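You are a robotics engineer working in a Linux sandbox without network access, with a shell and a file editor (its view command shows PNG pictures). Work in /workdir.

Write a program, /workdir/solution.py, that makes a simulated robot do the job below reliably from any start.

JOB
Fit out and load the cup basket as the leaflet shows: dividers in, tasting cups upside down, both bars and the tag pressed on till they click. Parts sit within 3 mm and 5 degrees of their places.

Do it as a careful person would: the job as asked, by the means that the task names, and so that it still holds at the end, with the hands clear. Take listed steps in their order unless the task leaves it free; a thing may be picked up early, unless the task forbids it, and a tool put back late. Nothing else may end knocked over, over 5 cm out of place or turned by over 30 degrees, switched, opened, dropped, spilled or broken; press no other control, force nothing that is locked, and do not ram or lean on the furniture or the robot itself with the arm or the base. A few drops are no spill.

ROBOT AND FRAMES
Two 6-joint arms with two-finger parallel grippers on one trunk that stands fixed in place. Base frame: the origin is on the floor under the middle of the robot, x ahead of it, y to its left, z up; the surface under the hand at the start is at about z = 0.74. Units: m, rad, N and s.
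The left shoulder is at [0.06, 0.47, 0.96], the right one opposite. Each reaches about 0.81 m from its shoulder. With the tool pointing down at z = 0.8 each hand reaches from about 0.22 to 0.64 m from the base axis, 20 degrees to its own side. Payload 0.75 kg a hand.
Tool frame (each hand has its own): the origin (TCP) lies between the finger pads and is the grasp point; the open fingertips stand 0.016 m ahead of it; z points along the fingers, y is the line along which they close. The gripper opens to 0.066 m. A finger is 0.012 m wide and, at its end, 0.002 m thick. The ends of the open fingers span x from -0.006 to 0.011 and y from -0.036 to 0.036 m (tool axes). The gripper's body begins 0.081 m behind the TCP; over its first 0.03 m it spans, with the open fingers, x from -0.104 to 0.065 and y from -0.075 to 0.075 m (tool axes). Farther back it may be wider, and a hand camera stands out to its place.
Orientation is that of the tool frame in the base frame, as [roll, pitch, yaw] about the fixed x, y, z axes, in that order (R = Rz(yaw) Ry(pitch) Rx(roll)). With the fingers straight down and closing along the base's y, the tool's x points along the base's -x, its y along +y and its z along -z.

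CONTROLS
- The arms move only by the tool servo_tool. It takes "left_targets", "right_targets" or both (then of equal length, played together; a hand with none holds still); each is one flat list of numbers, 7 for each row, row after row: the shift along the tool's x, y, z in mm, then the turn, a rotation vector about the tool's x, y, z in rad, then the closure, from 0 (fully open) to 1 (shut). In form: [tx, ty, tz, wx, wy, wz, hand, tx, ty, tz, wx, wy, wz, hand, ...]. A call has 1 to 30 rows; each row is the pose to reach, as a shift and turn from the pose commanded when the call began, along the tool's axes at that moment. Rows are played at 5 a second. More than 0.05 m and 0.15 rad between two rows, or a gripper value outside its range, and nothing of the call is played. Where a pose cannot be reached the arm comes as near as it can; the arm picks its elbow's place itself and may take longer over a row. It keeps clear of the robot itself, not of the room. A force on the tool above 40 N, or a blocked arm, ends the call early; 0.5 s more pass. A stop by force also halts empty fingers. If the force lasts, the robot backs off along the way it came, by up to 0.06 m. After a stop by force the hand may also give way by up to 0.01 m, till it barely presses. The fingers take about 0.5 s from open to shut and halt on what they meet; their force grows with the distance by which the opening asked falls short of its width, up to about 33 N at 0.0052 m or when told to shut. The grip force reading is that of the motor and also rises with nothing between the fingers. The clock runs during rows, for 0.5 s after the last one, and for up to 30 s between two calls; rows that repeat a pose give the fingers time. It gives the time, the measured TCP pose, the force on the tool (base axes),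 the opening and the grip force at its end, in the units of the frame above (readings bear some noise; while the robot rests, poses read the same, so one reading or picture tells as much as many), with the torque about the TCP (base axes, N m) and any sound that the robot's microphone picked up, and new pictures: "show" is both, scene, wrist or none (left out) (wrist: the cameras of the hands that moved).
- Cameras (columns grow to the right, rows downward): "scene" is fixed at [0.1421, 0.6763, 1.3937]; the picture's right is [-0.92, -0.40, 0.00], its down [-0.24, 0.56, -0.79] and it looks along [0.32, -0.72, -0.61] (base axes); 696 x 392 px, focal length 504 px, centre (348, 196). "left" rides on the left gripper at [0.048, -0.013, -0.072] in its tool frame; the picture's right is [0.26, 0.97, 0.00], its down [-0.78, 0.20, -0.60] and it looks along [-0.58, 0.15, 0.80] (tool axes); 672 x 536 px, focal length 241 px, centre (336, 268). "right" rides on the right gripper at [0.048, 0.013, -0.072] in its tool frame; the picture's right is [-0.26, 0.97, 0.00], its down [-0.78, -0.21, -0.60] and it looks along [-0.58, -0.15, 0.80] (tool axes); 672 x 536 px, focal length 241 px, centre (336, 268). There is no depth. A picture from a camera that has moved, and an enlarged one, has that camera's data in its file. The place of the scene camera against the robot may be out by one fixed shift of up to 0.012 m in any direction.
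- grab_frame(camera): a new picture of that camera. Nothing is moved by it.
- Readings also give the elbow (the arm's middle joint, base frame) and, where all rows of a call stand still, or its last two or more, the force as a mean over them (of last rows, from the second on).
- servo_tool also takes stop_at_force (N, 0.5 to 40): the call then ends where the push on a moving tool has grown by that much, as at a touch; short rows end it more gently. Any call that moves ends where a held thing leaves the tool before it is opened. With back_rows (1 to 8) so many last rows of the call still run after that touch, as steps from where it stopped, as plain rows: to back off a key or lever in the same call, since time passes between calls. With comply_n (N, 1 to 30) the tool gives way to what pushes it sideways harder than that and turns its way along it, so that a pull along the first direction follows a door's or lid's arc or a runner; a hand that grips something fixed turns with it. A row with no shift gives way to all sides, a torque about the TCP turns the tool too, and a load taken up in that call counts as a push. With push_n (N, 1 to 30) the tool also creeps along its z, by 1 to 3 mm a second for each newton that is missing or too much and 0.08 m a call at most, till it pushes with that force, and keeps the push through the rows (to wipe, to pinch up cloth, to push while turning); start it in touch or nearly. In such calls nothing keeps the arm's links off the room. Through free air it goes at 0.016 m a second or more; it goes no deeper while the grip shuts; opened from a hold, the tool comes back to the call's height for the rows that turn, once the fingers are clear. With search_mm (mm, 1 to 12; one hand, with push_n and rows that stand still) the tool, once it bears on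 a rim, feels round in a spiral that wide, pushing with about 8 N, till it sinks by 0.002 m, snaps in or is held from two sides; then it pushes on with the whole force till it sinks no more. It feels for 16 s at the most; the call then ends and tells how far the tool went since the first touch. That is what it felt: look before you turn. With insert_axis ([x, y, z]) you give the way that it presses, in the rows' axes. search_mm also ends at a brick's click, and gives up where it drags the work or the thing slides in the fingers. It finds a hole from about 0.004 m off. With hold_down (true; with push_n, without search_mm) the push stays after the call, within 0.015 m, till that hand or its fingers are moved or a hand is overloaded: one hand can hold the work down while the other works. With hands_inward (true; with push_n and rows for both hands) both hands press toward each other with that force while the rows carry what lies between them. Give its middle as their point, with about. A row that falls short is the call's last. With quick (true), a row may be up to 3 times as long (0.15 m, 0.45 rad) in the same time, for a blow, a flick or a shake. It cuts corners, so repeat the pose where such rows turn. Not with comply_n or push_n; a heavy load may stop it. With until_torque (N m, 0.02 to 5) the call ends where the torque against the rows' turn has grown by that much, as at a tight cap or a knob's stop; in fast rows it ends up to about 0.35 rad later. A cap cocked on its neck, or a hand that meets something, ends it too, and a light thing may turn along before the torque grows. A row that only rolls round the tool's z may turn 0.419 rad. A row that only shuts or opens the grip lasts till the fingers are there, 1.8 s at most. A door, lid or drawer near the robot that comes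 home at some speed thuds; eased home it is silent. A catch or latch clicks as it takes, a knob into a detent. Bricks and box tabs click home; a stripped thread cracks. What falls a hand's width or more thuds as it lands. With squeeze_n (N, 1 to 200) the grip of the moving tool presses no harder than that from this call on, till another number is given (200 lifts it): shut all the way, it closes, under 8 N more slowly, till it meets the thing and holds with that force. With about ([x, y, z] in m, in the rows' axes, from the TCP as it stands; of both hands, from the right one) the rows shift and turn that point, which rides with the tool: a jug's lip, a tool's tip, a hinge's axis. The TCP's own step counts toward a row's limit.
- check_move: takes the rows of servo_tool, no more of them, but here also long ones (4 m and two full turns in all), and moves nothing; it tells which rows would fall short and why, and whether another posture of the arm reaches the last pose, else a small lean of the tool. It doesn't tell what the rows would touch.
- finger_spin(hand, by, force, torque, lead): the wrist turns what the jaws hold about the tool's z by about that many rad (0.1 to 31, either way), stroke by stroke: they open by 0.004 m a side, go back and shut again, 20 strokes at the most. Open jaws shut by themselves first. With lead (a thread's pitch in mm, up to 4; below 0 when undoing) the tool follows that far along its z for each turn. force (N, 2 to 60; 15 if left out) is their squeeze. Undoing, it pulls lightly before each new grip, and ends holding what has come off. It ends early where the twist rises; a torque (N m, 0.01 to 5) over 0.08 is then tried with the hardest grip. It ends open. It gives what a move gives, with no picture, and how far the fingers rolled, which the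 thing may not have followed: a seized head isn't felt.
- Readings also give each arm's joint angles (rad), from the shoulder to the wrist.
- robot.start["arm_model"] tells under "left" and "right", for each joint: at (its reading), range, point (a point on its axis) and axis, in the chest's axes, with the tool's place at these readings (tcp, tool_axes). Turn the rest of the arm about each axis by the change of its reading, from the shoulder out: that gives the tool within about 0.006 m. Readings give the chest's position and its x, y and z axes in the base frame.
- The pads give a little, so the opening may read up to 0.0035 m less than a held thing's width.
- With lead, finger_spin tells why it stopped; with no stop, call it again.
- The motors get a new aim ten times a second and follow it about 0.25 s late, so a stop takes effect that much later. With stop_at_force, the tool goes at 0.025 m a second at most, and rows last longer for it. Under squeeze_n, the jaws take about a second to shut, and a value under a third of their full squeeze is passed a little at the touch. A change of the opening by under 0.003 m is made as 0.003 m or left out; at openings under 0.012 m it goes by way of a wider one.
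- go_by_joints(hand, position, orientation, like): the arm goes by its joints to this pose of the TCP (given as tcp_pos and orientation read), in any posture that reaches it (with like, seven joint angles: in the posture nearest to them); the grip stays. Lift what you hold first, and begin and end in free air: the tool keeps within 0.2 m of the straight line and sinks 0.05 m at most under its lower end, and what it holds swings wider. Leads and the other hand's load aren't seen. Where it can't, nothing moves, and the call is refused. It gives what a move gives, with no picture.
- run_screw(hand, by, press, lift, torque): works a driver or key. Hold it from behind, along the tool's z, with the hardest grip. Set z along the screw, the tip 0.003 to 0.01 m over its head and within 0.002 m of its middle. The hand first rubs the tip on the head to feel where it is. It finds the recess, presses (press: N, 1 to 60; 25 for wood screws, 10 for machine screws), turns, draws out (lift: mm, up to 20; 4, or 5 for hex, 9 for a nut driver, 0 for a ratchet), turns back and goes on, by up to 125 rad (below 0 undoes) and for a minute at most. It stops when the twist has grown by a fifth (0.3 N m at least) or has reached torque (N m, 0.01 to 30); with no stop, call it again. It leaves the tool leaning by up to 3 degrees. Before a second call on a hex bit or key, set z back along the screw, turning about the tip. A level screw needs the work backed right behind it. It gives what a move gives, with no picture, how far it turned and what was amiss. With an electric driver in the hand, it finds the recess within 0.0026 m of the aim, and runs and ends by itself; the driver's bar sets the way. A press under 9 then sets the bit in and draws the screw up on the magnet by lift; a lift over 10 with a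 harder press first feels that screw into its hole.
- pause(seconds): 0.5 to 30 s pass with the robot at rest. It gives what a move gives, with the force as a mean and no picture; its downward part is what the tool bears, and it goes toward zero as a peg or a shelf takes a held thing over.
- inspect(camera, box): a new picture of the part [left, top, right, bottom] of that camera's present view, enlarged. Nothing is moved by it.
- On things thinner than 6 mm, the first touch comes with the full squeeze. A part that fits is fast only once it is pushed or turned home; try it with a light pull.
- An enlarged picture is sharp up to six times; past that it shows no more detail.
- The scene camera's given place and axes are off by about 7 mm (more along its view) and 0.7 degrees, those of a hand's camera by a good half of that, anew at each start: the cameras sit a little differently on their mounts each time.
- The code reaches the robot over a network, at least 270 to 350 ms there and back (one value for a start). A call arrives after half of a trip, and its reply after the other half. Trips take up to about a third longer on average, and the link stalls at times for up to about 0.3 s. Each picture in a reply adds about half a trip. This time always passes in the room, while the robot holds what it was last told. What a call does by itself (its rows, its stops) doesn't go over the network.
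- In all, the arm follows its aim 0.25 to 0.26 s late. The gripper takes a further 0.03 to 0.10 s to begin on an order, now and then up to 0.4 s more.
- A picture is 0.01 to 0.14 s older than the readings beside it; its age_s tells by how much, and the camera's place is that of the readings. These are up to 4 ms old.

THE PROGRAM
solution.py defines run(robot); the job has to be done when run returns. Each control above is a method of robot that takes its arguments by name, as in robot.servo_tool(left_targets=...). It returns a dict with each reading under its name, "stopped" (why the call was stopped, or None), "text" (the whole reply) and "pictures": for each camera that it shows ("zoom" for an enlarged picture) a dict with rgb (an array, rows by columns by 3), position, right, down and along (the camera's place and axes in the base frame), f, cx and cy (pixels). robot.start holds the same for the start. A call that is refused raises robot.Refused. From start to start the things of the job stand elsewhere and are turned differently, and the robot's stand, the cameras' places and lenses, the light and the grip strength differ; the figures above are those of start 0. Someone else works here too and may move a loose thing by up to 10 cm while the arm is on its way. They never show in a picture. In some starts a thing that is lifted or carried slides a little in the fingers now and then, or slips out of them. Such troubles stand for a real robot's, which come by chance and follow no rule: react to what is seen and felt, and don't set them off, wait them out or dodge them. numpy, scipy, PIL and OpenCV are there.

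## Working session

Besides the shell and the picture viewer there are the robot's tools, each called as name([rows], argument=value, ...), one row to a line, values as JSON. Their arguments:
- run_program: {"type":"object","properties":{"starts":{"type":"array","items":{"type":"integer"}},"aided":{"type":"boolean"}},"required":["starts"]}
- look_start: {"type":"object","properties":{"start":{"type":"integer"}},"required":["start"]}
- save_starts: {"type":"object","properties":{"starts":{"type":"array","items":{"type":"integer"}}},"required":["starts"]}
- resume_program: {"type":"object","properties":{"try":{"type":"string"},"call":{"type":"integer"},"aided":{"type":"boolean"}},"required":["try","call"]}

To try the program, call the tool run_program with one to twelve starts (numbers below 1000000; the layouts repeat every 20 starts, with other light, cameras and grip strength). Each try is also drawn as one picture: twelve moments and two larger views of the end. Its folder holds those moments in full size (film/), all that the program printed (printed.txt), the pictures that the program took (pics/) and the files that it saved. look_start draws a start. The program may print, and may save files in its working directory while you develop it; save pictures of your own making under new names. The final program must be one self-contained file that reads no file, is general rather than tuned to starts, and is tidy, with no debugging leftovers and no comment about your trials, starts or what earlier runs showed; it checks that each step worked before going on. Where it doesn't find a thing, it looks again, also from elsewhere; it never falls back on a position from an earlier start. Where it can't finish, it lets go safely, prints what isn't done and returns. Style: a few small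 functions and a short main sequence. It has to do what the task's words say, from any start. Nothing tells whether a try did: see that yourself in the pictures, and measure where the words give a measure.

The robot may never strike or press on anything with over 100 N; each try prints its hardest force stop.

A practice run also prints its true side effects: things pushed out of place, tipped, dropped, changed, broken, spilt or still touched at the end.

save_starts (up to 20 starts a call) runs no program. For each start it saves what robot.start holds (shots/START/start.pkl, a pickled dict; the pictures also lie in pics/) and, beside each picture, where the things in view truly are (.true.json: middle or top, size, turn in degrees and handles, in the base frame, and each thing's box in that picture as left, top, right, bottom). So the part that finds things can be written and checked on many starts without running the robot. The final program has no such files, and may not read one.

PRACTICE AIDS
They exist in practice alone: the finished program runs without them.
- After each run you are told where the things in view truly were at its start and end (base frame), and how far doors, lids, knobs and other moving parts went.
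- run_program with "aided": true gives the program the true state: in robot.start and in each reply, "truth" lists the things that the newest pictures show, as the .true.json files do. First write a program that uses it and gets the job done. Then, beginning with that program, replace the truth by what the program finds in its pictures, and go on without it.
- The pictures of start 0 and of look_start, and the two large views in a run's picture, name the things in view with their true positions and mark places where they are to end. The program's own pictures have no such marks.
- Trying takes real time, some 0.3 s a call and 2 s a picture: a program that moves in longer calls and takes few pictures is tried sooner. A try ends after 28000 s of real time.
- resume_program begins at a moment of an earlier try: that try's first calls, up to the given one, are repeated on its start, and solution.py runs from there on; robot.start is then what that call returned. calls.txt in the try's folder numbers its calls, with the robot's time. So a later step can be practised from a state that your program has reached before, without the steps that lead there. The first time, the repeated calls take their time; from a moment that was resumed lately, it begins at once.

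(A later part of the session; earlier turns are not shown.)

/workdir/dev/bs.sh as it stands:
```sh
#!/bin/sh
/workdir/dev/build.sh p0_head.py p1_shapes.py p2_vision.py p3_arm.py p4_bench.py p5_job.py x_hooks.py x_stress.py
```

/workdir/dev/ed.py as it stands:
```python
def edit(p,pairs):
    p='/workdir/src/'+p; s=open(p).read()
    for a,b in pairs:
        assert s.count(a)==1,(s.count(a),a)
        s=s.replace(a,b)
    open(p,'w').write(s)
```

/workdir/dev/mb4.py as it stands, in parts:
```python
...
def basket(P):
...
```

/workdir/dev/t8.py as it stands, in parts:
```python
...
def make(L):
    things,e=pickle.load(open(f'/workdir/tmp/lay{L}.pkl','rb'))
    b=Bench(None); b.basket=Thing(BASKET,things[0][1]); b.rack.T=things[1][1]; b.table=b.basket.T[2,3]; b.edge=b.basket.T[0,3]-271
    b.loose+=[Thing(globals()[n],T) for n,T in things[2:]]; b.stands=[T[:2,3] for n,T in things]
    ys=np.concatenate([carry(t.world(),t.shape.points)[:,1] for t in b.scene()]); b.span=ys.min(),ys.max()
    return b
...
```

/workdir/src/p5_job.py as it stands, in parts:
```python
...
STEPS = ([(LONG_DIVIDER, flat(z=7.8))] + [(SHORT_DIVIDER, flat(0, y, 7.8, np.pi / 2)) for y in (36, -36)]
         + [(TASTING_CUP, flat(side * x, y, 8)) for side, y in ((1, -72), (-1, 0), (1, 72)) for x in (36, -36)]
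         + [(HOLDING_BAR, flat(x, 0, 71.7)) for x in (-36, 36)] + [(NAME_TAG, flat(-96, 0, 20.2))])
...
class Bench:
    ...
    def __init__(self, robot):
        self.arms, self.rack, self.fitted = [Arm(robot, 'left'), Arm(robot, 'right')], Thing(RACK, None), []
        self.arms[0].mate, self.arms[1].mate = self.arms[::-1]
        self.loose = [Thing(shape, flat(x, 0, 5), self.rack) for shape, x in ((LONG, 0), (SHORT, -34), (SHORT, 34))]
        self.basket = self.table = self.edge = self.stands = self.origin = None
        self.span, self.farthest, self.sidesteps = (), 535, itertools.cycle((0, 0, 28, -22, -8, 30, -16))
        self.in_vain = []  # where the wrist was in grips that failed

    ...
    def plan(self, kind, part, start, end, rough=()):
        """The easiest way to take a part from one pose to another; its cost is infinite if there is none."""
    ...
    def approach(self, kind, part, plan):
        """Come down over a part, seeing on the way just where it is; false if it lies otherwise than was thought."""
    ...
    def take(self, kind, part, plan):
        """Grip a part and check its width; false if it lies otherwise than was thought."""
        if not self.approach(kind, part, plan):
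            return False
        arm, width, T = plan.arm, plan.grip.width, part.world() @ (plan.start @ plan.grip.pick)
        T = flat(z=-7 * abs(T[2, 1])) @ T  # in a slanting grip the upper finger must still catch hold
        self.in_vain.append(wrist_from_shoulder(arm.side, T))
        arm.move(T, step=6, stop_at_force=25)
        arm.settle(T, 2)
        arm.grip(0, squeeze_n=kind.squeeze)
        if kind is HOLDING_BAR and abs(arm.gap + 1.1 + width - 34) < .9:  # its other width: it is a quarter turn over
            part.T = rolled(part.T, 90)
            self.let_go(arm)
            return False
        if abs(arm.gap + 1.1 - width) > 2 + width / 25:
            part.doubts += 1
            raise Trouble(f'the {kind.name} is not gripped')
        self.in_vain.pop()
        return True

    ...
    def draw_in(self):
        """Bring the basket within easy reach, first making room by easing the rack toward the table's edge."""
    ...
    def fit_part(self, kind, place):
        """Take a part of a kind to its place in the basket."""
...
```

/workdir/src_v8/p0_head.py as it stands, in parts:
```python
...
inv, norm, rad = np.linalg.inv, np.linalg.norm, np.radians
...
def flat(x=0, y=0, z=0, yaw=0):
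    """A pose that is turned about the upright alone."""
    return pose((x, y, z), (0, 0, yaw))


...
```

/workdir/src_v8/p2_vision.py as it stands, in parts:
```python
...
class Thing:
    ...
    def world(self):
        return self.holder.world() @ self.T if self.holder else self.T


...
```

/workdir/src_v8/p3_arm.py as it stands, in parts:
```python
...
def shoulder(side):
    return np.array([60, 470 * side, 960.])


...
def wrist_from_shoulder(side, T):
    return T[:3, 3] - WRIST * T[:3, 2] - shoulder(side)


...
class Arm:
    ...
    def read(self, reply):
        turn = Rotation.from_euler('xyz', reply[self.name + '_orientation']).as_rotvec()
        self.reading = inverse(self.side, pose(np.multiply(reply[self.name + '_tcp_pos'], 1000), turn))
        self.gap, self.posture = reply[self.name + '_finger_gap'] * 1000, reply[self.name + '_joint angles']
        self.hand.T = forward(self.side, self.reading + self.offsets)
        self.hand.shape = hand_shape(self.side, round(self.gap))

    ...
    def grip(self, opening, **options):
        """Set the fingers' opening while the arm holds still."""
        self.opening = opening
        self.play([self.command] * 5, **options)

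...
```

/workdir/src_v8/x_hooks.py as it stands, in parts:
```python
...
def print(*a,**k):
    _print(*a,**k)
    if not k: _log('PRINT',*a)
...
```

View /workdir/tmp/s.png

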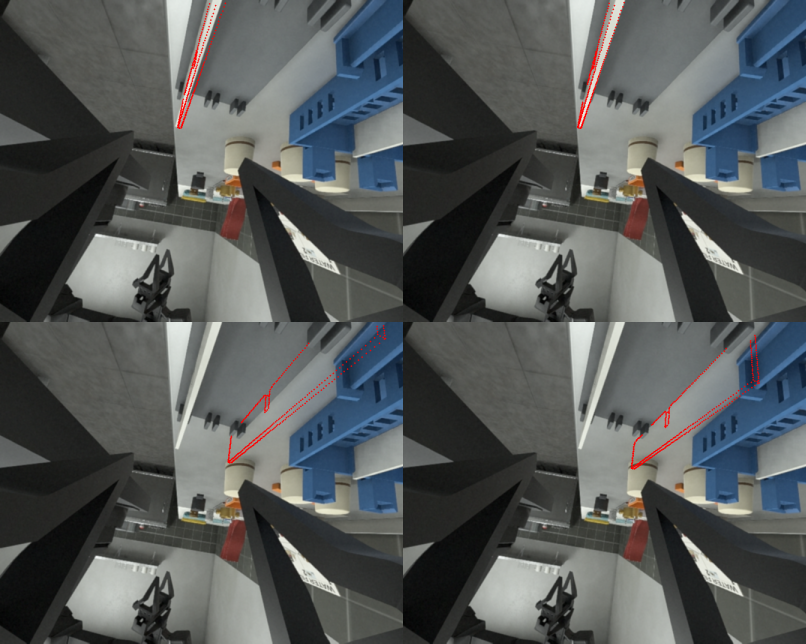

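```bash
cd /workdir/dev && python - <<'E'
from ed import edit
edit('p5_job.py',[
("""        if not self.approach(kind, part, plan):
            return False
        arm, width, T = plan.arm, plan.grip.width, part.world() @ (plan.start @ plan.grip.pick)
        T = flat(z=-7 * abs(T[2, 1])) @ T  # in a slanting grip the upper finger must still catch hold
        self.in_vain.append(wrist_from_shoulder(arm.side, T))
""","""        arm, width, grip = plan.arm, plan.grip.width, plan.start @ plan.grip.pick
        self.in_vain.append(wrist_from_shoulder(arm.side, part.world() @ grip))
        if not self.approach(kind, part, plan):
            return False
        T = part.world() @ grip
        T = flat(z=-7 * abs(T[2, 1])) @ T  # in a slanting grip the upper finger must still catch hold
"""),
("# where the wrist was in grips that failed","# the wrist's places in grips that failed, so that others are tried next"),
])
E
cat > t11.py <<'E'
from t8 import *
for L in map(int,sys.argv[1:]):
    b=make(L)
    if b.basket.T[0,3]>535: b.draw_in()
    out=[]
    for n,(kind,place) in enumerate(STEPS):
        if n in(0,1,2,9,11):
            part=sorted([t for t in b.loose if t.shape is kind.shape],key=lambda t:t.world()[1,3]-norm(t.world()[:3,3]-shoulder(1)))[0]; s=[]
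            for k in range(3):
                p=b.plan(kind,part,part.world(),flat(z=1.4*kind.glide)@b.basket.T@place)
                if not p.arm: break
                g=p.grip.pick; s.append(f"{p.arm.name.upper()}{np.degrees(np.arccos(-g[2,2])):.0f}"+(f"/{-g[1,3]:.0f}" if abs(g[1,3])>9 else ''))
                b.in_vain.append(wrist_from_shoulder(p.arm.side,part.world()@p.start@g))
            b.in_vain=[]; out.append(kind.name[0]+':'+','.join(s))
        b.fit_part(kind,place)
    print(L,*out,flush=True)
E
cd .. && dev/par.sh t11.py
```

```text
0 l:L27,L16,L16/66 s:L22,L32,L10 s:R42,L27,R32 b:R32/40,R22/38,R27/89 t:L10,L10,L22
1 l:L22,L10,L32 s:L10,L22,L32 s:L22,L22,L22 b: t:L10,L10,L22
2 l:L22,L32,L10 s:L16,L27,L37 s:L27,R42,L27 b:R37/41,R27/39,R32/90 t:L10,L22,L10
3 l:L10,L22,L32 s:L10,L22,L32 s:L10,L22,L32 b:L42/43,L27/89,L42/79 t:L10,L10,L10
4 l:L27,L16/66,L27/69 s:L27,L37,L16 s:R37,R27,R37 b:R22/38,R22/38,R22 t:L10,L10,L22
5 l:L27,L16/66,R22/68 s:L22,L32,L42 s:R37,R27,R37 b:R22/38,R32/40,R16/20 t:L10,L22,L10
6 l:L27,L16/66,L27/69 s:L27,L37,L16 s:R42,L42,R32 b:R10/85,R10/85,R10/85 t:L10,L10,L22
7 l:R27,R16/66,R16 s:L37,R42,L27 s:R22,R32,R42 b:R16/36,R27/39,R10/19 t:R27,L27,R37
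8 l:L27,L16/66,L27/69 s:L22,L10,L22 s:L42,R27,L32 b:R32/40,R22/38,R42/43 t:L10,L10,L22
9 l:L22,L10,L16/66 s:L16,L27,L37 s:L22,R42,L22 b:R16/86,R16/86,R16/86 t:
10 l:L22/68,L32,L22/68 s:L32,L22,L32 s:R42,L42,R42 b:R16/86,R16/86,R16/86 t:L16,L16,L27
11 l:L27,L16,L16/66 s:L16,L27,L16 s:L37,L27,R42 b:R16/72,R16/72,R16/72 t:L10,L22,L32
12 l:L27,L16/66,R22/68 s:L27,L16,L37 s:R32,R42,R22 b:R27/39,R22/22,R22/88 t:L10,L22,L10
13 l:L27,L16,L16/66 s:L16,L27,L37 s:L37,L27,R42 b:R32/40,R22/38,R27/89 t:L10,L22,L10
14 l:L27,L16/66,L27/69 s:L27,L37,L16 s:R27,L42,R27 b:R27/39,R22/88,R22/22 t:L10,L10,L10
15 l:L27,L16/66,L16 s:L22,L32,L10 s:L42,L32,R42 b:R32/40,R27/89,R32/40 t:L10,L10,L22
16 l:L10,L22,L32 s:L10,L22,L32 s:L16,L27,L16 b:R42/43,R37/91,R27/89 t:
17 l:L27,L16,L16/66 s:L16,L27,L37 s:L37,L27,R42 b:R32/40,R22/38,R27/89 t:
18 l:L22,L32,L10 s:L16,L27,L37 s:L32,L42,L22 b:R37/41,R27/39,R32/90 t:L10,L10,L10
19 l:L27,L16/66,R22/68 s:L27,L16,L27 s:R37,R27,R37 b:R27/39,R37/41,R22/22 t:L10,L10,L10
```

```bash
cd /workdir && dev/build.sh p0_head.py p1_shapes.py p2_vision.py p3_arm.py p4_bench.py p5_job.py && awk 'length>120' solution.py; python -c "import solution" && cp solution.py final_v9.py && rm -rf src_v9 && cp -r src src_v9; diff final_v8.py final_v9.py
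```

```text
812c812
<         self.in_vain = []  # where the wrist was in grips that failed
---
>         self.in_vain = []  # the wrist's places in grips that failed, so that others are tried next
964a965,966
>         arm, width, grip = plan.arm, plan.grip.width, plan.start @ plan.grip.pick
>         self.in_vain.append(wrist_from_shoulder(arm.side, part.world() @ grip))
967c969
<         arm, width, T = plan.arm, plan.grip.width, part.world() @ (plan.start @ plan.grip.pick)
---
>         T = part.world() @ grip
969d970
<         self.in_vain.append(wrist_from_shoulder(arm.side, T))
```

run_program(starts=[160,161,162,163,164,165,166,167,168,169,170,171])

```text
start 160: the program ran to its end; ended at 1038 s after 453 calls; force stops 0; side effects: none; picture: runs/054_start160/film.png
truly, at the start (base frame, m): 
truly, at the end (base frame, m): long divider middle [0.515, 0.042, 0.769], turned -89.0 degrees; short divider middle [0.515, 0.006, 0.769], turned -179.0 degrees; short divider middle [0.515, 0.078, 0.769], turned 1.0 degrees; tasting cup middle [0.477, 0.114, 0.779], turned -178.0 degrees; tasting cup middle [0.55, 0.114, 0.779], turned 57.0 degrees; tasting cup middle [0.551, 0.043, 0.779], turned 76.0 degrees; tasting cup middle [0.481, -0.03, 0.779], turned 90.0 degrees; tasting cup middle [0.478, 0.042, 0.779], turned 129.0 degrees; tasting cup middle [0.553, -0.029, 0.779], turned 118.0 degrees; hold-down bar middle [0.479, 0.042, 0.82], turned 91.0 degrees; hold-down bar middle [0.551, 0.043, 0.82], turned 91.0 degrees; colour tag middle [0.419, 0.041, 0.774], turned 91.0 degrees; filter cover middle [0.39, -0.57, 0.767], turned -86.0 degrees; orange scrap tray middle [0.56, -0.44, 0.755], turned -90.0 degrees; divider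 stand middle [0.347, 0.055, 0.749], turned -81.0 degrees
Done.

start 161: the program ran to its end; ended at 1093 s after 469 calls; force stops 0; side effects: none; picture: runs/054_start161/film.png
truly, at the start (base frame, m): 
truly, at the end (base frame, m): long divider middle [0.519, 0.089, 0.769], turned -88.0 degrees; short divider middle [0.52, 0.053, 0.769], turned 2.0 degrees; short divider middle [0.518, 0.125, 0.769], turned 2.0 degrees; tasting cup middle [0.482, 0.159, 0.779], turned 152.0 degrees; tasting cup middle [0.554, 0.162, 0.779], turned 57.0 degrees; tasting cup middle [0.555, 0.09, 0.779], turned 79.0 degrees; tasting cup middle [0.484, 0.088, 0.779], turned 121.0 degrees; tasting cup middle [0.486, 0.015, 0.779], turned 111.0 degrees; tasting cup middle [0.558, 0.017, 0.779], turned 108.0 degrees; hold-down bar middle [0.483, 0.088, 0.82], turned -88.0 degrees; hold-down bar middle [0.555, 0.09, 0.82], turned -88.0 degrees; colour tag middle [0.423, 0.086, 0.774], turned 92.0 degrees; filter cover middle [0.39, -0.47, 0.767], turned -86.0 degrees; clogged mesh sleeve middle [0.39, -0.64, 0.776], turned 90.0 degrees; orange scrap tray middle [0.56, -0.34, 0.755], turned -90.0 degrees; filter body middle [0.54, -0.54, 0.781], turned -90.0 degrees
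Trouble: the cup is no longer where it was
Done.

start 162: the program ran to its end; ended at 1192 s after 510 calls; force stops 0; side effects: none; picture: runs/054_start162/film.png
truly, at the start (base frame, m): 
truly, at the end (base frame, m): long divider middle [0.521, 0.067, 0.769], turned -89.0 degrees; short divider middle [0.521, 0.031, 0.769], turned 1.0 degrees; short divider middle [0.52, 0.102, 0.769], turned 1.0 degrees; tasting cup middle [0.484, 0.137, 0.779], turned 148.0 degrees; tasting cup middle [0.556, 0.139, 0.779], turned 98.0 degrees; tasting cup middle [0.557, 0.067, 0.779], turned 32.0 degrees; tasting cup middle [0.486, 0.066, 0.779], turned 117.0 degrees; tasting cup middle [0.488, -0.007, 0.779], turned 126.0 degrees; tasting cup middle [0.559, -0.005, 0.779], turned 153.0 degrees; hold-down bar middle [0.485, 0.065, 0.82], turned 91.0 degrees; hold-down bar middle [0.557, 0.067, 0.82], turned -89.0 degrees; colour tag middle [0.425, 0.064, 0.774], turned -89.0 degrees; filter cover middle [0.39, -0.52, 0.767], turned -86.0 degrees; orange scrap tray middle [0.56, -0.39, 0.755], turned -90.0 degrees; clogged mesh sleeve middle [0.39, -0.69, 0.776], turned 90.0 degrees; divider stand middle [0.355, 0.088, 0.749], turned -81.0 degrees
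Trouble: stopped in row 9 (left hand): the held thing left the tool; the commanded pose is now the measured one
Done.

start 163: the program ran to its end; ended at 1036 s after 446 calls; force stops 0; side effects: none; picture: runs/054_start163/film.png
truly, at the start (base frame, m): 
truly, at the end (base frame, m): long divider middle [0.515, 0.17, 0.769], turned -90.0 degrees; short divider middle [0.514, 0.135, 0.769], turned 0.0 degrees; short divider middle [0.515, 0.207, 0.769], turned 0.0 degrees; tasting cup middle [0.478, 0.243, 0.779], turned 137.0 degrees; tasting cup middle [0.55, 0.243, 0.779], turned 52.0 degrees; tasting cup middle [0.552, 0.17, 0.779], turned 105.0 degrees; tasting cup middle [0.478, 0.171, 0.779], turned 121.0 degrees; tasting cup middle [0.48, 0.099, 0.779], turned 91.0 degrees; tasting cup middle [0.553, 0.097, 0.779], turned 75.0 degrees; hold-down bar middle [0.479, 0.17, 0.82], turned 90.0 degrees; hold-down bar middle [0.551, 0.171, 0.82], turned 90.0 degrees; colour tag middle [0.419, 0.17, 0.774], turned 90.0 degrees; filter cover middle [0.34, -0.42, 0.767], turned -86.0 degrees; divider stand middle [0.309, 0.22, 0.749], turned -89.0 degrees; clogged mesh sleeve middle [0.34, -0.59, 0.776], turned 90.0 degrees; filter body middle [0.49, -0.49, 0.781], turned -90.0 degrees
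Trouble: stopped in row 10 (left hand): the held thing left the tool; the commanded pose is now the measured one
Done.

start 164: the program ran to its end; ended at 910 s after 410 calls; force stops 0; side effects: none; picture: runs/054_start164/film.png
truly, at the start (base frame, m): 
truly, at the end (base frame, m): long divider middle [0.516, 0.02, 0.769], turned -90.0 degrees; short divider middle [0.516, -0.016, 0.769], turned 180.0 degrees; short divider middle [0.516, 0.056, 0.769], turned 0.0 degrees; tasting cup middle [0.481, 0.092, 0.779], turned 31.0 degrees; tasting cup middle [0.552, 0.092, 0.779], turned 73.0 degrees; tasting cup middle [0.551, 0.02, 0.779], turned 39.0 degrees; tasting cup middle [0.479, 0.019, 0.779], turned 167.0 degrees; tasting cup middle [0.48, -0.052, 0.779], turned 98.0 degrees; tasting cup middle [0.551, -0.053, 0.779], turned 134.0 degrees; hold-down bar middle [0.48, 0.02, 0.82], turned -90.0 degrees; hold-down bar middle [0.552, 0.02, 0.82], turned -90.0 degrees; colour tag middle [0.42, 0.02, 0.774], turned 89.0 degrees; filter cover middle [0.34, -0.57, 0.767], turned -86.0 degrees; orange scrap tray middle [0.51, -0.44, 0.755], turned -90.0 degrees; filter body middle [0.49, -0.64, 0.781], turned -90.0 degrees; clogged mesh sleeve middle [0.34, -0.74, 0.776], turned 90.0 degrees
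Done.

start 165: the program ran to its end; ended at 892 s after 403 calls; force stops 0; side effects: none; picture: runs/054_start165/film.png
truly, at the start (base frame, m): 
truly, at the end (base frame, m): long divider middle [0.516, 0.02, 0.769], turned -90.0 degrees; short divider middle [0.516, -0.016, 0.769], turned 180.0 degrees; short divider middle [0.515, 0.056, 0.769], turned 0.0 degrees; tasting cup middle [0.478, 0.093, 0.779], turned -144.0 degrees; tasting cup middle [0.552, 0.093, 0.779], turned 52.0 degrees; tasting cup middle [0.552, 0.02, 0.779], turned 67.0 degrees; tasting cup middle [0.479, 0.02, 0.779], turned 133.0 degrees; tasting cup middle [0.48, -0.052, 0.779], turned 105.0 degrees; tasting cup middle [0.551, -0.052, 0.779], turned 113.0 degrees; hold-down bar middle [0.479, 0.02, 0.82], turned -90.0 degrees; hold-down bar middle [0.551, 0.02, 0.82], turned -90.0 degrees; colour tag middle [0.419, 0.02, 0.774], turned 89.0 degrees; filter cover middle [0.34, -0.57, 0.767], turned -86.0 degrees; orange scrap tray middle [0.51, -0.44, 0.755], turned -90.0 degrees; filter body middle [0.49, -0.64, 0.781], turned -90.0 degrees; clogged mesh sleeve middle [0.34, -0.74, 0.776], turned 90.0 degrees
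Done.

start 166: the program ran to its end; ended at 1039 s after 440 calls; force stops 0; side effects: none; picture: runs/054_start166/film.png
truly, at the start (base frame, m): 
truly, at the end (base frame, m): long divider middle [0.536, 0.033, 0.769], turned -89.0 degrees; short divider middle [0.536, -0.003, 0.769], turned -179.0 degrees; short divider middle [0.535, 0.069, 0.769], turned 1.0 degrees; tasting cup middle [0.499, 0.105, 0.779], turned 61.0 degrees; tasting cup middle [0.57, 0.106, 0.779], turned 54.0 degrees; tasting cup middle [0.572, 0.034, 0.779], turned 76.0 degrees; tasting cup middle [0.498, 0.033, 0.779], turned 101.0 degrees; tasting cup middle [0.5, -0.04, 0.779], turned 118.0 degrees; tasting cup middle [0.573, -0.039, 0.779], turned 124.0 degrees; hold-down bar middle [0.499, 0.033, 0.82], turned 91.0 degrees; hold-down bar middle [0.571, 0.034, 0.82], turned -89.0 degrees; colour tag middle [0.439, 0.032, 0.774], turned -90.0 degrees; filter cover middle [0.39, -0.57, 0.767], turned -86.0 degrees; orange scrap tray middle [0.56, -0.44, 0.755], turned -90.0 degrees; divider stand middle [0.373, 0.05, 0.749], turned -89.0 degrees; filter body middle [0.54, -0.64, 0.781], turned -90.0 degrees
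Done.

start 167: the program ran to its end; ended at 920 s after 419 calls; force stops 0; side effects: none; picture: runs/054_start167/film.png
truly, at the start (base frame, m): 
truly, at the end (base frame, m): long divider middle [0.515, -0.029, 0.769], turned -90.0 degrees; short divider middle [0.515, -0.066, 0.769], turned 180.0 degrees; short divider middle [0.515, 0.006, 0.769], turned 0.0 degrees; tasting cup middle [0.479, 0.042, 0.779], turned 72.0 degrees; tasting cup middle [0.55, 0.043, 0.779], turned 64.0 degrees; tasting cup middle [0.552, -0.032, 0.779], turned 128.0 degrees; tasting cup middle [0.478, -0.03, 0.779], turned 77.0 degrees; tasting cup middle [0.48, -0.102, 0.779], turned 136.0 degrees; tasting cup middle [0.552, -0.102, 0.779], turned 137.0 degrees; hold-down bar middle [0.479, -0.03, 0.82], turned -90.0 degrees; hold-down bar middle [0.551, -0.03, 0.82], turned -90.0 degrees; colour tag middle [0.419, -0.03, 0.774], turned -90.0 degrees; filter cover middle [0.34, -0.62, 0.767], turned -86.0 degrees; orange scrap tray middle [0.51, -0.49, 0.755], turned -90.0 degrees
Done.

start 168: the program ran to its end; ended at 1217 s after 530 calls; force stops 0; side effects: none; picture: runs/054_start168/film.png
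truly, at the start (base frame, m): 
truly, at the end (base frame, m): long divider middle [0.524, 0.036, 0.769], turned -89.0 degrees; short divider middle [0.525, -0.001, 0.769], turned 2.0 degrees; short divider middle [0.523, 0.072, 0.769], turned 1.0 degrees; tasting cup middle [0.486, 0.106, 0.779], turned -159.0 degrees; tasting cup middle [0.56, 0.108, 0.779], turned 106.0 degrees; tasting cup middle [0.56, 0.036, 0.779], turned 90.0 degrees; tasting cup middle [0.491, -0.037, 0.779], turned 86.0 degrees; tasting cup middle [0.488, 0.036, 0.779], turned 143.0 degrees; tasting cup middle [0.563, -0.035, 0.779], turned 149.0 degrees; hold-down bar middle [0.488, 0.035, 0.82], turned 91.0 degrees; hold-down bar middle [0.56, 0.036, 0.82], turned -89.0 degrees; colour tag middle [0.428, 0.033, 0.774], turned 91.0 degrees; filter cover middle [0.39, -0.57, 0.767], turned -86.0 degrees; orange scrap tray middle [0.56, -0.44, 0.755], turned -90.0 degrees; filter body middle [0.54, -0.64, 0.781], turned -90.0 degrees; clogged mesh sleeve middle [0.39, -0.74, 0.776], turned 90.0 degrees
Trouble: the cup is beside its place
Done.

start 169: the program ran to its end; ended at 1002 s after 444 calls; force stops 0; side effects: none; picture: runs/054_start169/film.png
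truly, at the start (base frame, m): 
truly, at the end (base frame, m): long divider middle [0.515, 0.07, 0.769], turned -90.0 degrees; short divider middle [0.515, 0.034, 0.769], turned 0.0 degrees; short divider middle [0.515, 0.106, 0.769], turned 0.0 degrees; tasting cup middle [0.478, 0.142, 0.779], turned 151.0 degrees; tasting cup middle [0.552, 0.142, 0.779], turned 61.0 degrees; tasting cup middle [0.552, 0.07, 0.779], turned 59.0 degrees; tasting cup middle [0.478, 0.071, 0.779], turned 63.0 degrees; tasting cup middle [0.478, -0.001, 0.779], turned 98.0 degrees; tasting cup middle [0.551, -0.002, 0.779], turned 154.0 degrees; hold-down bar middle [0.479, 0.07, 0.82], turned 90.0 degrees; hold-down bar middle [0.551, 0.07, 0.82], turned -90.0 degrees; colour tag middle [0.419, 0.07, 0.774], turned -90.0 degrees; filter cover middle [0.34, -0.52, 0.767], turned -86.0 degrees; orange scrap tray middle [0.511, -0.391, 0.755], turned -89.0 degrees; filter body middle [0.49, -0.59, 0.781], turned -90.0 degrees; divider stand middle [0.321, 0.108, 0.749], turned -78.0 degrees
Trouble: the cup is no longer where it was
Done.

start 170: the program ran to its end; ended at 1178 s after 520 calls; force stops 0; side effects: none; picture: runs/054_start170/film.png
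truly, at the start (base frame, m): 
truly, at the end (base frame, m): long divider middle [0.564, 0.029, 0.769], turned -87.0 degrees; short divider middle [0.566, -0.007, 0.769], turned -177.0 degrees; short divider middle [0.562, 0.065, 0.769], turned 3.0 degrees; tasting cup middle [0.525, 0.1, 0.779], turned 35.0 degrees; tasting cup middle [0.596, 0.104, 0.779], turned 38.0 degrees; tasting cup middle [0.599, 0.032, 0.779], turned 93.0 degrees; tasting cup middle [0.528, 0.028, 0.779], turned 134.0 degrees; tasting cup middle [0.532, -0.045, 0.779], turned 133.0 degrees; tasting cup middle [0.603, -0.04, 0.779], turned 152.0 degrees; hold-down bar middle [0.528, 0.028, 0.82], turned 93.0 degrees; hold-down bar middle [0.6, 0.031, 0.82], turned -87.0 degrees; colour tag middle [0.468, 0.025, 0.774], turned -88.0 degrees; filter cover middle [0.44, -0.57, 0.767], turned -86.0 degrees; orange scrap tray middle [0.61, -0.44, 0.755], turned -90.0 degrees; divider stand middle [0.401, 0.05, 0.749], turned -92.0 degrees
Trouble: the tag is no longer where it was
Done.

start 171: the program ran to its end; ended at 954 s after 426 calls; force stops 0; side effects: none; picture: runs/054_start171/film.png
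truly, at the start (base frame, m): 
truly, at the end (base frame, m): long divider middle [0.513, 0.053, 0.769], turned -89.0 degrees; short divider middle [0.514, 0.017, 0.769], turned 1.0 degrees; short divider middle [0.512, 0.089, 0.769], turned 1.0 degrees; tasting cup middle [0.476, 0.123, 0.779], turned 171.0 degrees; tasting cup middle [0.548, 0.126, 0.779], turned 105.0 degrees; tasting cup middle [0.549, 0.054, 0.779], turned 68.0 degrees; tasting cup middle [0.477, 0.053, 0.779], turned 75.0 degrees; tasting cup middle [0.477, -0.02, 0.779], turned 118.0 degrees; tasting cup middle [0.55, -0.017, 0.779], turned 149.0 degrees; hold-down bar middle [0.477, 0.053, 0.82], turned 91.0 degrees; hold-down bar middle [0.549, 0.054, 0.82], turned -89.0 degrees; colour tag middle [0.417, 0.052, 0.774], turned 90.0 degrees; filter cover middle [0.39, -0.57, 0.767], turned -86.0 degrees; orange scrap tray middle [0.56, -0.44, 0.755], turned -90.0 degrees; filter body middle [0.54, -0.64, 0.781], turned -90.0 degrees; clogged mesh sleeve middle [0.39, -0.74, 0.776], turned 90.0 degrees
Done.
```

```bash
cd /workdir; python - <<'E'
s=open('tmp/meas.py').read()
a=s.index("D='''"); b=s.index("'''\nG=")
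D="""160 515 42 515 6 515 78 477 114 550 114 551 43 481 -30 478 42 553 -29 479 42 551 43 419 41|-89 -179 1 91 91 91
161 519 89 520 53 518 125 482 159 554 162 555 90 484 88 486 15 558 17 483 88 555 90 423 86|-88 2 2 -88 -88 92
162 521 67 521 31 520 102 484 137 556 139 557 67 486 66 488 -7 559 -5 485 65 557 67 425 64|-89 1 1 91 -89 -89
163 515 170 514 135 515 207 478 243 550 243 552 170 478 171 480 99 553 97 479 170 551 171 419 170|-90 0 0 90 90 90
164 516 20 516 -16 516 56 481 92 552 92 551 20 479 19 480 -52 551 -53 480 20 552 20 420 20|-90 180 0 -90 -90 89
165 516 20 516 -16 515 56 478 93 552 93 552 20 479 20 480 -52 551 -52 479 20 551 20 419 20|-90 180 0 -90 -90 89
166 536 33 536 -3 535 69 499 105 570 106 572 34 498 33 500 -40 573 -39 499 33 571 34 439 32|-89 -179 1 91 -89 -90
167 515 -29 515 -66 515 6 479 42 550 43 552 -32 478 -30 480 -102 552 -102 479 -30 551 -30 419 -30|-90 180 0 -90 -90 -90
168 524 36 525 -1 523 72 486 106 560 108 560 36 491 -37 488 36 563 -35 488 35 560 36 428 33|-89 2 1 91 -89 91
169 515 70 515 34 515 106 478 142 552 142 552 70 478 71 478 -1 551 -2 479 70 551 70 419 70|-90 0 0 90 -90 -90
170 564 29 566 -7 562 65 525 100 596 104 599 32 528 28 532 -45 603 -40 528 28 600 31 468 25|-87 -177 3 93 -87 -88
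171 513 53 514 17 512 89 476 123 548 126 549 54 477 53 477 -20 550 -17 477 53 549 54 417 52|-89 1 1 91 -89 90"""
exec(s[:a]+"D='''"+D+s[b:])
E
ls runs/054_start169/film; python - <<'E'
import cv2
im=cv2.imread('/workdir/runs/054_start169/film.png'); print(im.shape); cv2.imwrite('/workdir/tmp/s.png',cv2.resize(im,None,fx=1100/im.shape[1],fy=1100/im.shape[1],interpolation=cv2.INTER_AREA))
E
```

```text
160 worst divider 0.7 cup 1.0 mm cells 6 turn 0.1
161 worst divider 0.1 cup 1.4 mm cells 6 turn 0.3
162 worst divider 1.2 cup 1.4 mm cells 6 turn 0.3
163 worst divider 1.3 cup 2.4 mm cells 6 turn 0.4
164 worst divider 0.0 cup 1.4 mm cells 6 turn 1.0
165 worst divider 1.0 cup 1.4 mm cells 6 turn 1.0
166 worst divider 1.1 cup 1.4 mm cells 6 turn 0.9
167 worst divider 1.0 cup 2.2 mm cells 6 turn 0.0
168 worst divider 0.7 cup 1.6 mm cells 6 turn 0.7
169 worst divider 0.0 cup 1.4 mm cells 6 turn 0.0
170 worst divider 0.6 cup 1.3 mm cells 6 turn 0.6
171 worst divider 0.7 cup 1.9 mm cells 6 turn 0.9
00_0s.png
01_32s.png
02_74s.png
03_100s.png
04_168s.png
05_217s.png
06_307s.png
07_399s.png
08_554s.png
09_691s.png
10_907s.png
11_1002s.png
(1000, 1280, 3)
```

View /workdir/tmp/s.png

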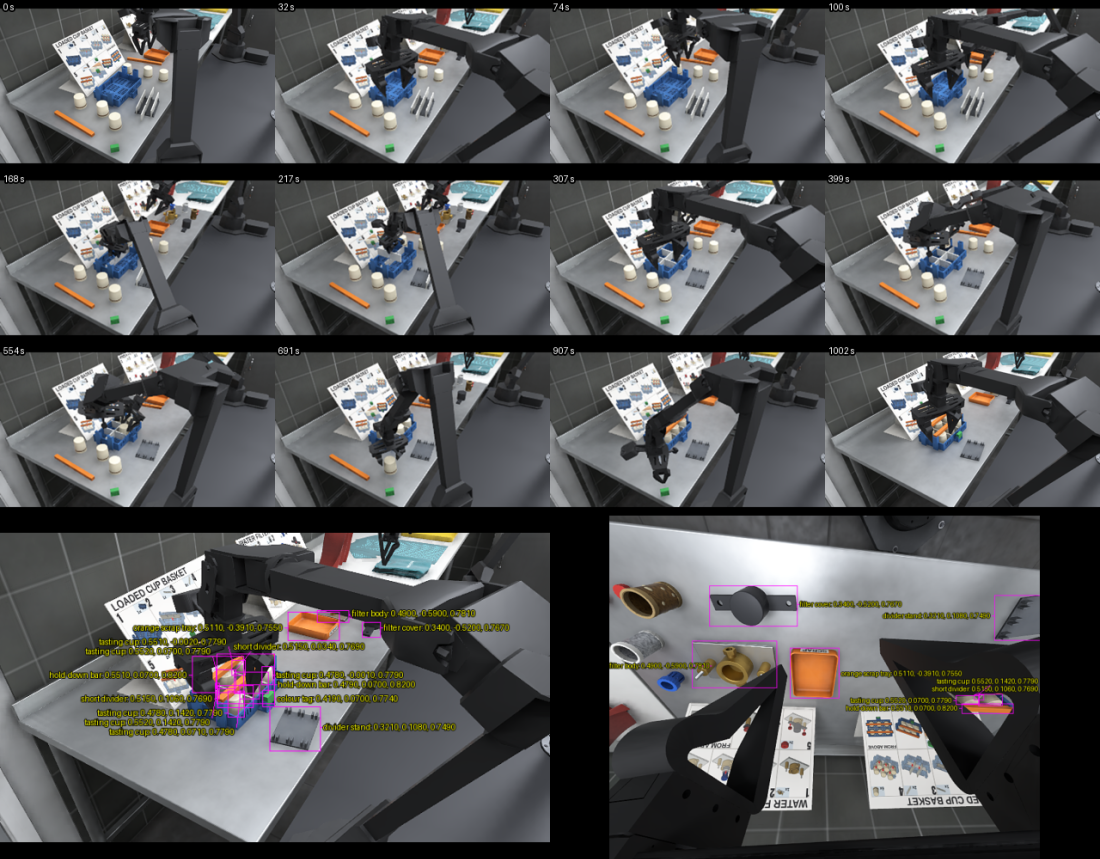

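```bash
cd /workdir && cmp solution.py final_v9.py && echo same
```

```text
same
```

run_program(starts=[172,173,174,175,176,177,178,179,180,181,182,183])

```text
start 172: the program ran to its end; ended at 1049 s after 461 calls; force stops 0; side effects: none; picture: runs/055_start172/film.png
truly, at the start (base frame, m): 
truly, at the end (base frame, m): long divider middle [0.515, 0.02, 0.769], turned -90.0 degrees; short divider middle [0.514, -0.016, 0.769], turned -180.0 degrees; short divider middle [0.515, 0.056, 0.769], turned 0.0 degrees; tasting cup middle [0.479, 0.093, 0.779], turned 86.0 degrees; tasting cup middle [0.551, 0.092, 0.779], turned 55.0 degrees; tasting cup middle [0.552, 0.02, 0.779], turned 60.0 degrees; tasting cup middle [0.479, 0.02, 0.779], turned 95.0 degrees; tasting cup middle [0.479, -0.051, 0.779], turned 118.0 degrees; tasting cup middle [0.55, -0.052, 0.779], turned 121.0 degrees; hold-down bar middle [0.479, 0.02, 0.82], turned -90.0 degrees; hold-down bar middle [0.551, 0.02, 0.82], turned 90.0 degrees; colour tag middle [0.419, 0.02, 0.774], turned 90.0 degrees; filter cover middle [0.34, -0.57, 0.767], turned -86.0 degrees; orange scrap tray middle [0.51, -0.44, 0.755], turned -90.0 degrees; filter body middle [0.49, -0.64, 0.781], turned -90.0 degrees; clogged mesh sleeve middle [0.34, -0.74, 0.776], turned 90.0 degrees
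Trouble: stopped in row 5 (right hand): the held thing left the tool; the commanded pose is now the measured one
Trouble: the cup is no longer where it was
Done.

start 173: the program ran to its end; ended at 1046 s after 444 calls; force stops 0; side effects: none; picture: runs/055_start173/film.png
truly, at the start (base frame, m): 
truly, at the end (base frame, m): long divider middle [0.513, 0.058, 0.769], turned -89.0 degrees; short divider middle [0.514, 0.022, 0.769], turned 2.0 degrees; short divider middle [0.512, 0.093, 0.769], turned 1.0 degrees; tasting cup middle [0.475, 0.128, 0.779], turned 148.0 degrees; tasting cup middle [0.548, 0.131, 0.779], turned 65.0 degrees; tasting cup middle [0.548, 0.059, 0.779], turned 53.0 degrees; tasting cup middle [0.478, 0.057, 0.779], turned 170.0 degrees; tasting cup middle [0.479, -0.014, 0.779], turned 145.0 degrees; tasting cup middle [0.55, -0.013, 0.779], turned 157.0 degrees; hold-down bar middle [0.477, 0.057, 0.82], turned -89.0 degrees; hold-down bar middle [0.549, 0.059, 0.82], turned -89.0 degrees; colour tag middle [0.417, 0.055, 0.774], turned 91.0 degrees; filter cover middle [0.39, -0.52, 0.767], turned -86.0 degrees; orange scrap tray middle [0.56, -0.39, 0.755], turned -90.0 degrees; clogged mesh sleeve middle [0.39, -0.69, 0.776], turned 90.0 degrees; divider stand middle [0.343, 0.075, 0.749], turned -88.0 degrees
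Trouble: stopped in row 5 (right hand): the held thing left the tool; the commanded pose is now the measured one
Done.

start 174: the program ran to its end; ended at 902 s after 408 calls; force stops 0; side effects: none; picture: runs/055_start174/film.png
truly, at the start (base frame, m): 
truly, at the end (base frame, m): long divider middle [0.515, 0.02, 0.769], turned -90.0 degrees; short divider middle [0.515, -0.016, 0.769], turned -180.0 degrees; short divider middle [0.515, 0.056, 0.769], turned 0.0 degrees; tasting cup middle [0.48, 0.092, 0.779], turned 47.0 degrees; tasting cup middle [0.551, 0.093, 0.779], turned 56.0 degrees; tasting cup middle [0.55, 0.02, 0.779], turned 69.0 degrees; tasting cup middle [0.479, 0.019, 0.779], turned 137.0 degrees; tasting cup middle [0.479, -0.053, 0.779], turned 125.0 degrees; tasting cup middle [0.551, -0.054, 0.779], turned 141.0 degrees; hold-down bar middle [0.479, 0.02, 0.82], turned 90.0 degrees; hold-down bar middle [0.551, 0.02, 0.82], turned -90.0 degrees; colour tag middle [0.419, 0.02, 0.774], turned 90.0 degrees; filter cover middle [0.34, -0.57, 0.767], turned -86.0 degrees; orange scrap tray middle [0.51, -0.44, 0.755], turned -90.0 degrees; filter body middle [0.49, -0.64, 0.781], turned -90.0 degrees; clogged mesh sleeve middle [0.34, -0.74, 0.776], turned 90.0 degrees
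Done.

start 175: the program ran to its end; ended at 1183 s after 509 calls; force stops 0; side effects: none; picture: runs/055_start175/film.png
truly, at the start (base frame, m): 
truly, at the end (base frame, m): long divider middle [0.54, 0.065, 0.769], turned -89.0 degrees; short divider middle [0.54, 0.029, 0.769], turned 1.0 degrees; short divider middle [0.539, 0.101, 0.769], turned 1.0 degrees; tasting cup middle [0.503, 0.135, 0.779], turned 166.0 degrees; tasting cup middle [0.574, 0.138, 0.779], turned 40.0 degrees; tasting cup middle [0.577, 0.067, 0.779], turned 75.0 degrees; tasting cup middle [0.578, -0.007, 0.779], turned 85.0 degrees; tasting cup middle [0.504, 0.064, 0.779], turned 112.0 degrees; tasting cup middle [0.507, -0.008, 0.779], turned 150.0 degrees; hold-down bar middle [0.504, 0.064, 0.82], turned -89.0 degrees; hold-down bar middle [0.576, 0.066, 0.82], turned 91.0 degrees; colour tag middle [0.444, 0.063, 0.774], turned 91.0 degrees; filter cover middle [0.44, -0.52, 0.767], turned -86.0 degrees; orange scrap tray middle [0.61, -0.39, 0.755], turned -90.0 degrees; clogged mesh sleeve middle [0.44, -0.69, 0.776], turned 90.0 degrees; filter body middle [0.59, -0.59, 0.781], turned -90.0 degrees
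Trouble: the cup is beside its place
Done.

start 176: the program ran to its end; ended at 991 s after 454 calls; force stops 0; side effects: none; picture: runs/055_start176/film.png
truly, at the start (base frame, m): 
truly, at the end (base frame, m): long divider middle [0.515, 0.121, 0.769], turned -90.0 degrees; short divider middle [0.516, 0.084, 0.769], turned 0.0 degrees; short divider middle [0.516, 0.156, 0.769], turned 0.0 degrees; tasting cup middle [0.479, 0.191, 0.779], turned 179.0 degrees; tasting cup middle [0.55, 0.192, 0.779], turned 43.0 degrees; tasting cup middle [0.552, 0.12, 0.779], turned 82.0 degrees; tasting cup middle [0.48, 0.12, 0.779], turned 87.0 degrees; tasting cup middle [0.48, 0.047, 0.779], turned 121.0 degrees; tasting cup middle [0.552, 0.049, 0.779], turned -177.0 degrees; hold-down bar middle [0.479, 0.12, 0.82], turned -90.0 degrees; hold-down bar middle [0.551, 0.12, 0.82], turned -90.0 degrees; colour tag middle [0.419, 0.12, 0.774], turned 90.0 degrees; filter cover middle [0.34, -0.47, 0.767], turned -86.0 degrees; orange scrap tray middle [0.51, -0.34, 0.755], turned -90.0 degrees; clogged mesh sleeve middle [0.34, -0.64, 0.776], turned 90.0 degrees; filter body middle [0.49, -0.54, 0.781], turned -90.0 degrees
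Done.

start 177: the program ran to its end; ended at 1136 s after 495 calls; force stops 0; side effects: none; picture: runs/055_start177/film.png
truly, at the start (base frame, m): 
truly, at the end (base frame, m): long divider middle [0.52, 0.051, 0.769], turned -90.0 degrees; short divider middle [0.521, 0.015, 0.769], turned 0.0 degrees; short divider middle [0.521, 0.087, 0.769], turned 0.0 degrees; tasting cup middle [0.484, 0.122, 0.779], turned 177.0 degrees; tasting cup middle [0.555, 0.125, 0.779], turned 105.0 degrees; tasting cup middle [0.557, 0.05, 0.779], turned 29.0 degrees; tasting cup middle [0.484, 0.052, 0.779], turned 103.0 degrees; tasting cup middle [0.485, -0.022, 0.779], turned 124.0 degrees; tasting cup middle [0.558, -0.022, 0.779], turned 162.0 degrees; hold-down bar middle [0.485, 0.05, 0.82], turned -90.0 degrees; hold-down bar middle [0.557, 0.051, 0.82], turned -90.0 degrees; colour tag middle [0.425, 0.05, 0.774], turned 90.0 degrees; filter cover middle [0.39, -0.57, 0.767], turned -86.0 degrees; orange scrap tray middle [0.56, -0.44, 0.755], turned -90.0 degrees; divider stand middle [0.358, 0.092, 0.749], turned -95.0 degrees; filter body middle [0.54, -0.64, 0.781], turned -90.0 degrees
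Trouble: the short divider is no longer where it was
Done.

start 178: the program ran to its end; ended at 1122 s after 483 calls; force stops 0; side effects: none; picture: runs/055_start178/film.png
truly, at the start (base frame, m): 
truly, at the end (base frame, m): long divider middle [0.522, 0.066, 0.769], turned -88.0 degrees; short divider middle [0.524, 0.03, 0.769], turned 2.0 degrees; short divider middle [0.521, 0.101, 0.769], turned 2.0 degrees; tasting cup middle [0.483, 0.136, 0.779], turned 168.0 degrees; tasting cup middle [0.556, 0.138, 0.779], turned 57.0 degrees; tasting cup middle [0.558, 0.067, 0.779], turned 73.0 degrees; tasting cup middle [0.486, 0.065, 0.779], turned 121.0 degrees; tasting cup middle [0.488, -0.009, 0.779], turned 120.0 degrees; tasting cup middle [0.562, -0.004, 0.779], turned 120.0 degrees; hold-down bar middle [0.486, 0.064, 0.82], turned 92.0 degrees; hold-down bar middle [0.558, 0.066, 0.82], turned -88.0 degrees; colour tag middle [0.426, 0.062, 0.774], turned 91.0 degrees; filter cover middle [0.39, -0.52, 0.767], turned -86.0 degrees; orange scrap tray middle [0.56, -0.39, 0.755], turned -90.0 degrees; clogged mesh sleeve middle [0.39, -0.69, 0.776], turned 90.0 degrees; divider stand middle [0.35, 0.077, 0.749], turned -93.0 degrees
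Done.

start 179: the program ran to its end; ended at 887 s after 410 calls; force stops 0; side effects: none; picture: runs/055_start179/film.png
truly, at the start (base frame, m): 
truly, at the end (base frame, m): long divider middle [0.515, 0.02, 0.769], turned -90.0 degrees; short divider middle [0.515, -0.016, 0.769], turned 180.0 degrees; short divider middle [0.515, 0.056, 0.769], turned 0.0 degrees; tasting cup middle [0.48, 0.091, 0.779], turned 68.0 degrees; tasting cup middle [0.552, 0.092, 0.779], turned 75.0 degrees; tasting cup middle [0.551, 0.02, 0.779], turned 44.0 degrees; tasting cup middle [0.478, 0.019, 0.779], turned 173.0 degrees; tasting cup middle [0.478, -0.053, 0.779], turned 116.0 degrees; tasting cup middle [0.55, -0.053, 0.779], turned 124.0 degrees; hold-down bar middle [0.479, 0.02, 0.82], turned 90.0 degrees; hold-down bar middle [0.551, 0.02, 0.82], turned -90.0 degrees; colour tag middle [0.419, 0.02, 0.774], turned 89.0 degrees; filter cover middle [0.34, -0.57, 0.767], turned -86.0 degrees; orange scrap tray middle [0.51, -0.44, 0.755], turned -90.0 degrees; filter body middle [0.49, -0.64, 0.781], turned -90.0 degrees; clogged mesh sleeve middle [0.34, -0.74, 0.776], turned 90.0 degrees
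Done.

start 180: the program ran to its end; ended at 956 s after 422 calls; force stops 0; side effects: none; picture: runs/055_start180/film.png
truly, at the start (base frame, m): 
truly, at the end (base frame, m): long divider middle [0.516, 0.044, 0.769], turned -89.0 degrees; short divider middle [0.517, 0.008, 0.769], turned -179.0 degrees; short divider middle [0.516, 0.08, 0.769], turned 1.0 degrees; tasting cup middle [0.48, 0.114, 0.779], turned -176.0 degrees; tasting cup middle [0.551, 0.115, 0.779], turned 56.0 degrees; tasting cup middle [0.552, 0.044, 0.779], turned 76.0 degrees; tasting cup middle [0.482, -0.03, 0.779], turned 90.0 degrees; tasting cup middle [0.481, 0.043, 0.779], turned 129.0 degrees; tasting cup middle [0.554, -0.028, 0.779], turned 118.0 degrees; hold-down bar middle [0.481, 0.043, 0.82], turned 91.0 degrees; hold-down bar middle [0.553, 0.044, 0.82], turned 91.0 degrees; colour tag middle [0.421, 0.042, 0.774], turned 91.0 degrees; filter cover middle [0.39, -0.57, 0.767], turned -86.0 degrees; orange scrap tray middle [0.56, -0.44, 0.755], turned -90.0 degrees; divider stand middle [0.348, 0.055, 0.749], turned -83.0 degrees
Done.

start 181: the program ran to its end; ended at 1061 s after 452 calls; force stops 0; side effects: none; picture: runs/055_start181/film.png
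truly, at the start (base frame, m): 
truly, at the end (base frame, m): long divider middle [0.519, 0.089, 0.769], turned -88.0 degrees; short divider middle [0.521, 0.053, 0.769], turned 2.0 degrees; short divider middle [0.518, 0.126, 0.769], turned 2.0 degrees; tasting cup middle [0.48, 0.16, 0.779], turned 152.0 degrees; tasting cup middle [0.553, 0.163, 0.779], turned 56.0 degrees; tasting cup middle [0.555, 0.091, 0.779], turned 81.0 degrees; tasting cup middle [0.484, 0.089, 0.779], turned 121.0 degrees; tasting cup middle [0.486, 0.016, 0.779], turned 115.0 degrees; tasting cup middle [0.558, 0.018, 0.779], turned 109.0 degrees; hold-down bar middle [0.484, 0.088, 0.82], turned -88.0 degrees; hold-down bar middle [0.556, 0.091, 0.82], turned -88.0 degrees; colour tag middle [0.424, 0.086, 0.774], turned 92.0 degrees; filter cover middle [0.39, -0.47, 0.767], turned -86.0 degrees; clogged mesh sleeve middle [0.39, -0.64, 0.776], turned 90.0 degrees; orange scrap tray middle [0.56, -0.34, 0.755], turned -90.0 degrees; filter body middle [0.54, -0.54, 0.781], turned -90.0 degrees
Done.

start 182: the program ran to its end; ended at 1078 s after 456 calls; force stops 0; side effects: none; picture: runs/055_start182/film.png
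truly, at the start (base frame, m): 
truly, at the end (base frame, m): long divider middle [0.521, 0.07, 0.769], turned -88.0 degrees; short divider middle [0.522, 0.034, 0.769], turned 2.0 degrees; short divider middle [0.52, 0.106, 0.769], turned 2.0 degrees; tasting cup middle [0.482, 0.14, 0.779], turned 149.0 degrees; tasting cup middle [0.555, 0.143, 0.779], turned 103.0 degrees; tasting cup middle [0.557, 0.072, 0.779], turned 74.0 degrees; tasting cup middle [0.486, 0.069, 0.779], turned 141.0 degrees; tasting cup middle [0.489, -0.005, 0.779], turned 131.0 degrees; tasting cup middle [0.56, -0.001, 0.779], turned 153.0 degrees; hold-down bar middle [0.485, 0.068, 0.82], turned 92.0 degrees; hold-down bar middle [0.557, 0.071, 0.82], turned -88.0 degrees; colour tag middle [0.425, 0.066, 0.774], turned -88.0 degrees; filter cover middle [0.39, -0.52, 0.767], turned -86.0 degrees; orange scrap tray middle [0.56, -0.39, 0.755], turned -90.0 degrees; clogged mesh sleeve middle [0.39, -0.69, 0.776], turned 90.0 degrees; divider stand middle [0.354, 0.087, 0.749], turned -81.0 degrees
Trouble: the cup is no longer where it was
Done.

start 183: the program ran to its end; ended at 921 s after 419 calls; force stops 0; side effects: none; picture: runs/055_start183/film.png
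truly, at the start (base frame, m): 
truly, at the end (base frame, m): long divider middle [0.515, 0.17, 0.769], turned -90.0 degrees; short divider middle [0.514, 0.134, 0.769], turned 0.0 degrees; short divider middle [0.515, 0.206, 0.769], turned 0.0 degrees; tasting cup middle [0.479, 0.242, 0.779], turned 136.0 degrees; tasting cup middle [0.552, 0.241, 0.779], turned 146.0 degrees; tasting cup middle [0.552, 0.171, 0.779], turned 104.0 degrees; tasting cup middle [0.48, 0.171, 0.779], turned 119.0 degrees; tasting cup middle [0.478, 0.099, 0.779], turned 91.0 degrees; tasting cup middle [0.551, 0.098, 0.779], turned 74.0 degrees; hold-down bar middle [0.479, 0.17, 0.82], turned 90.0 degrees; hold-down bar middle [0.551, 0.17, 0.82], turned 90.0 degrees; colour tag middle [0.419, 0.17, 0.774], turned 90.0 degrees; filter cover middle [0.34, -0.42, 0.767], turned -86.0 degrees; divider stand middle [0.309, 0.22, 0.749], turned -89.0 degrees; clogged mesh sleeve middle [0.34, -0.59, 0.776], turned 90.0 degrees; filter body middle [0.49, -0.49, 0.781], turned -90.0 degrees
Done.
```

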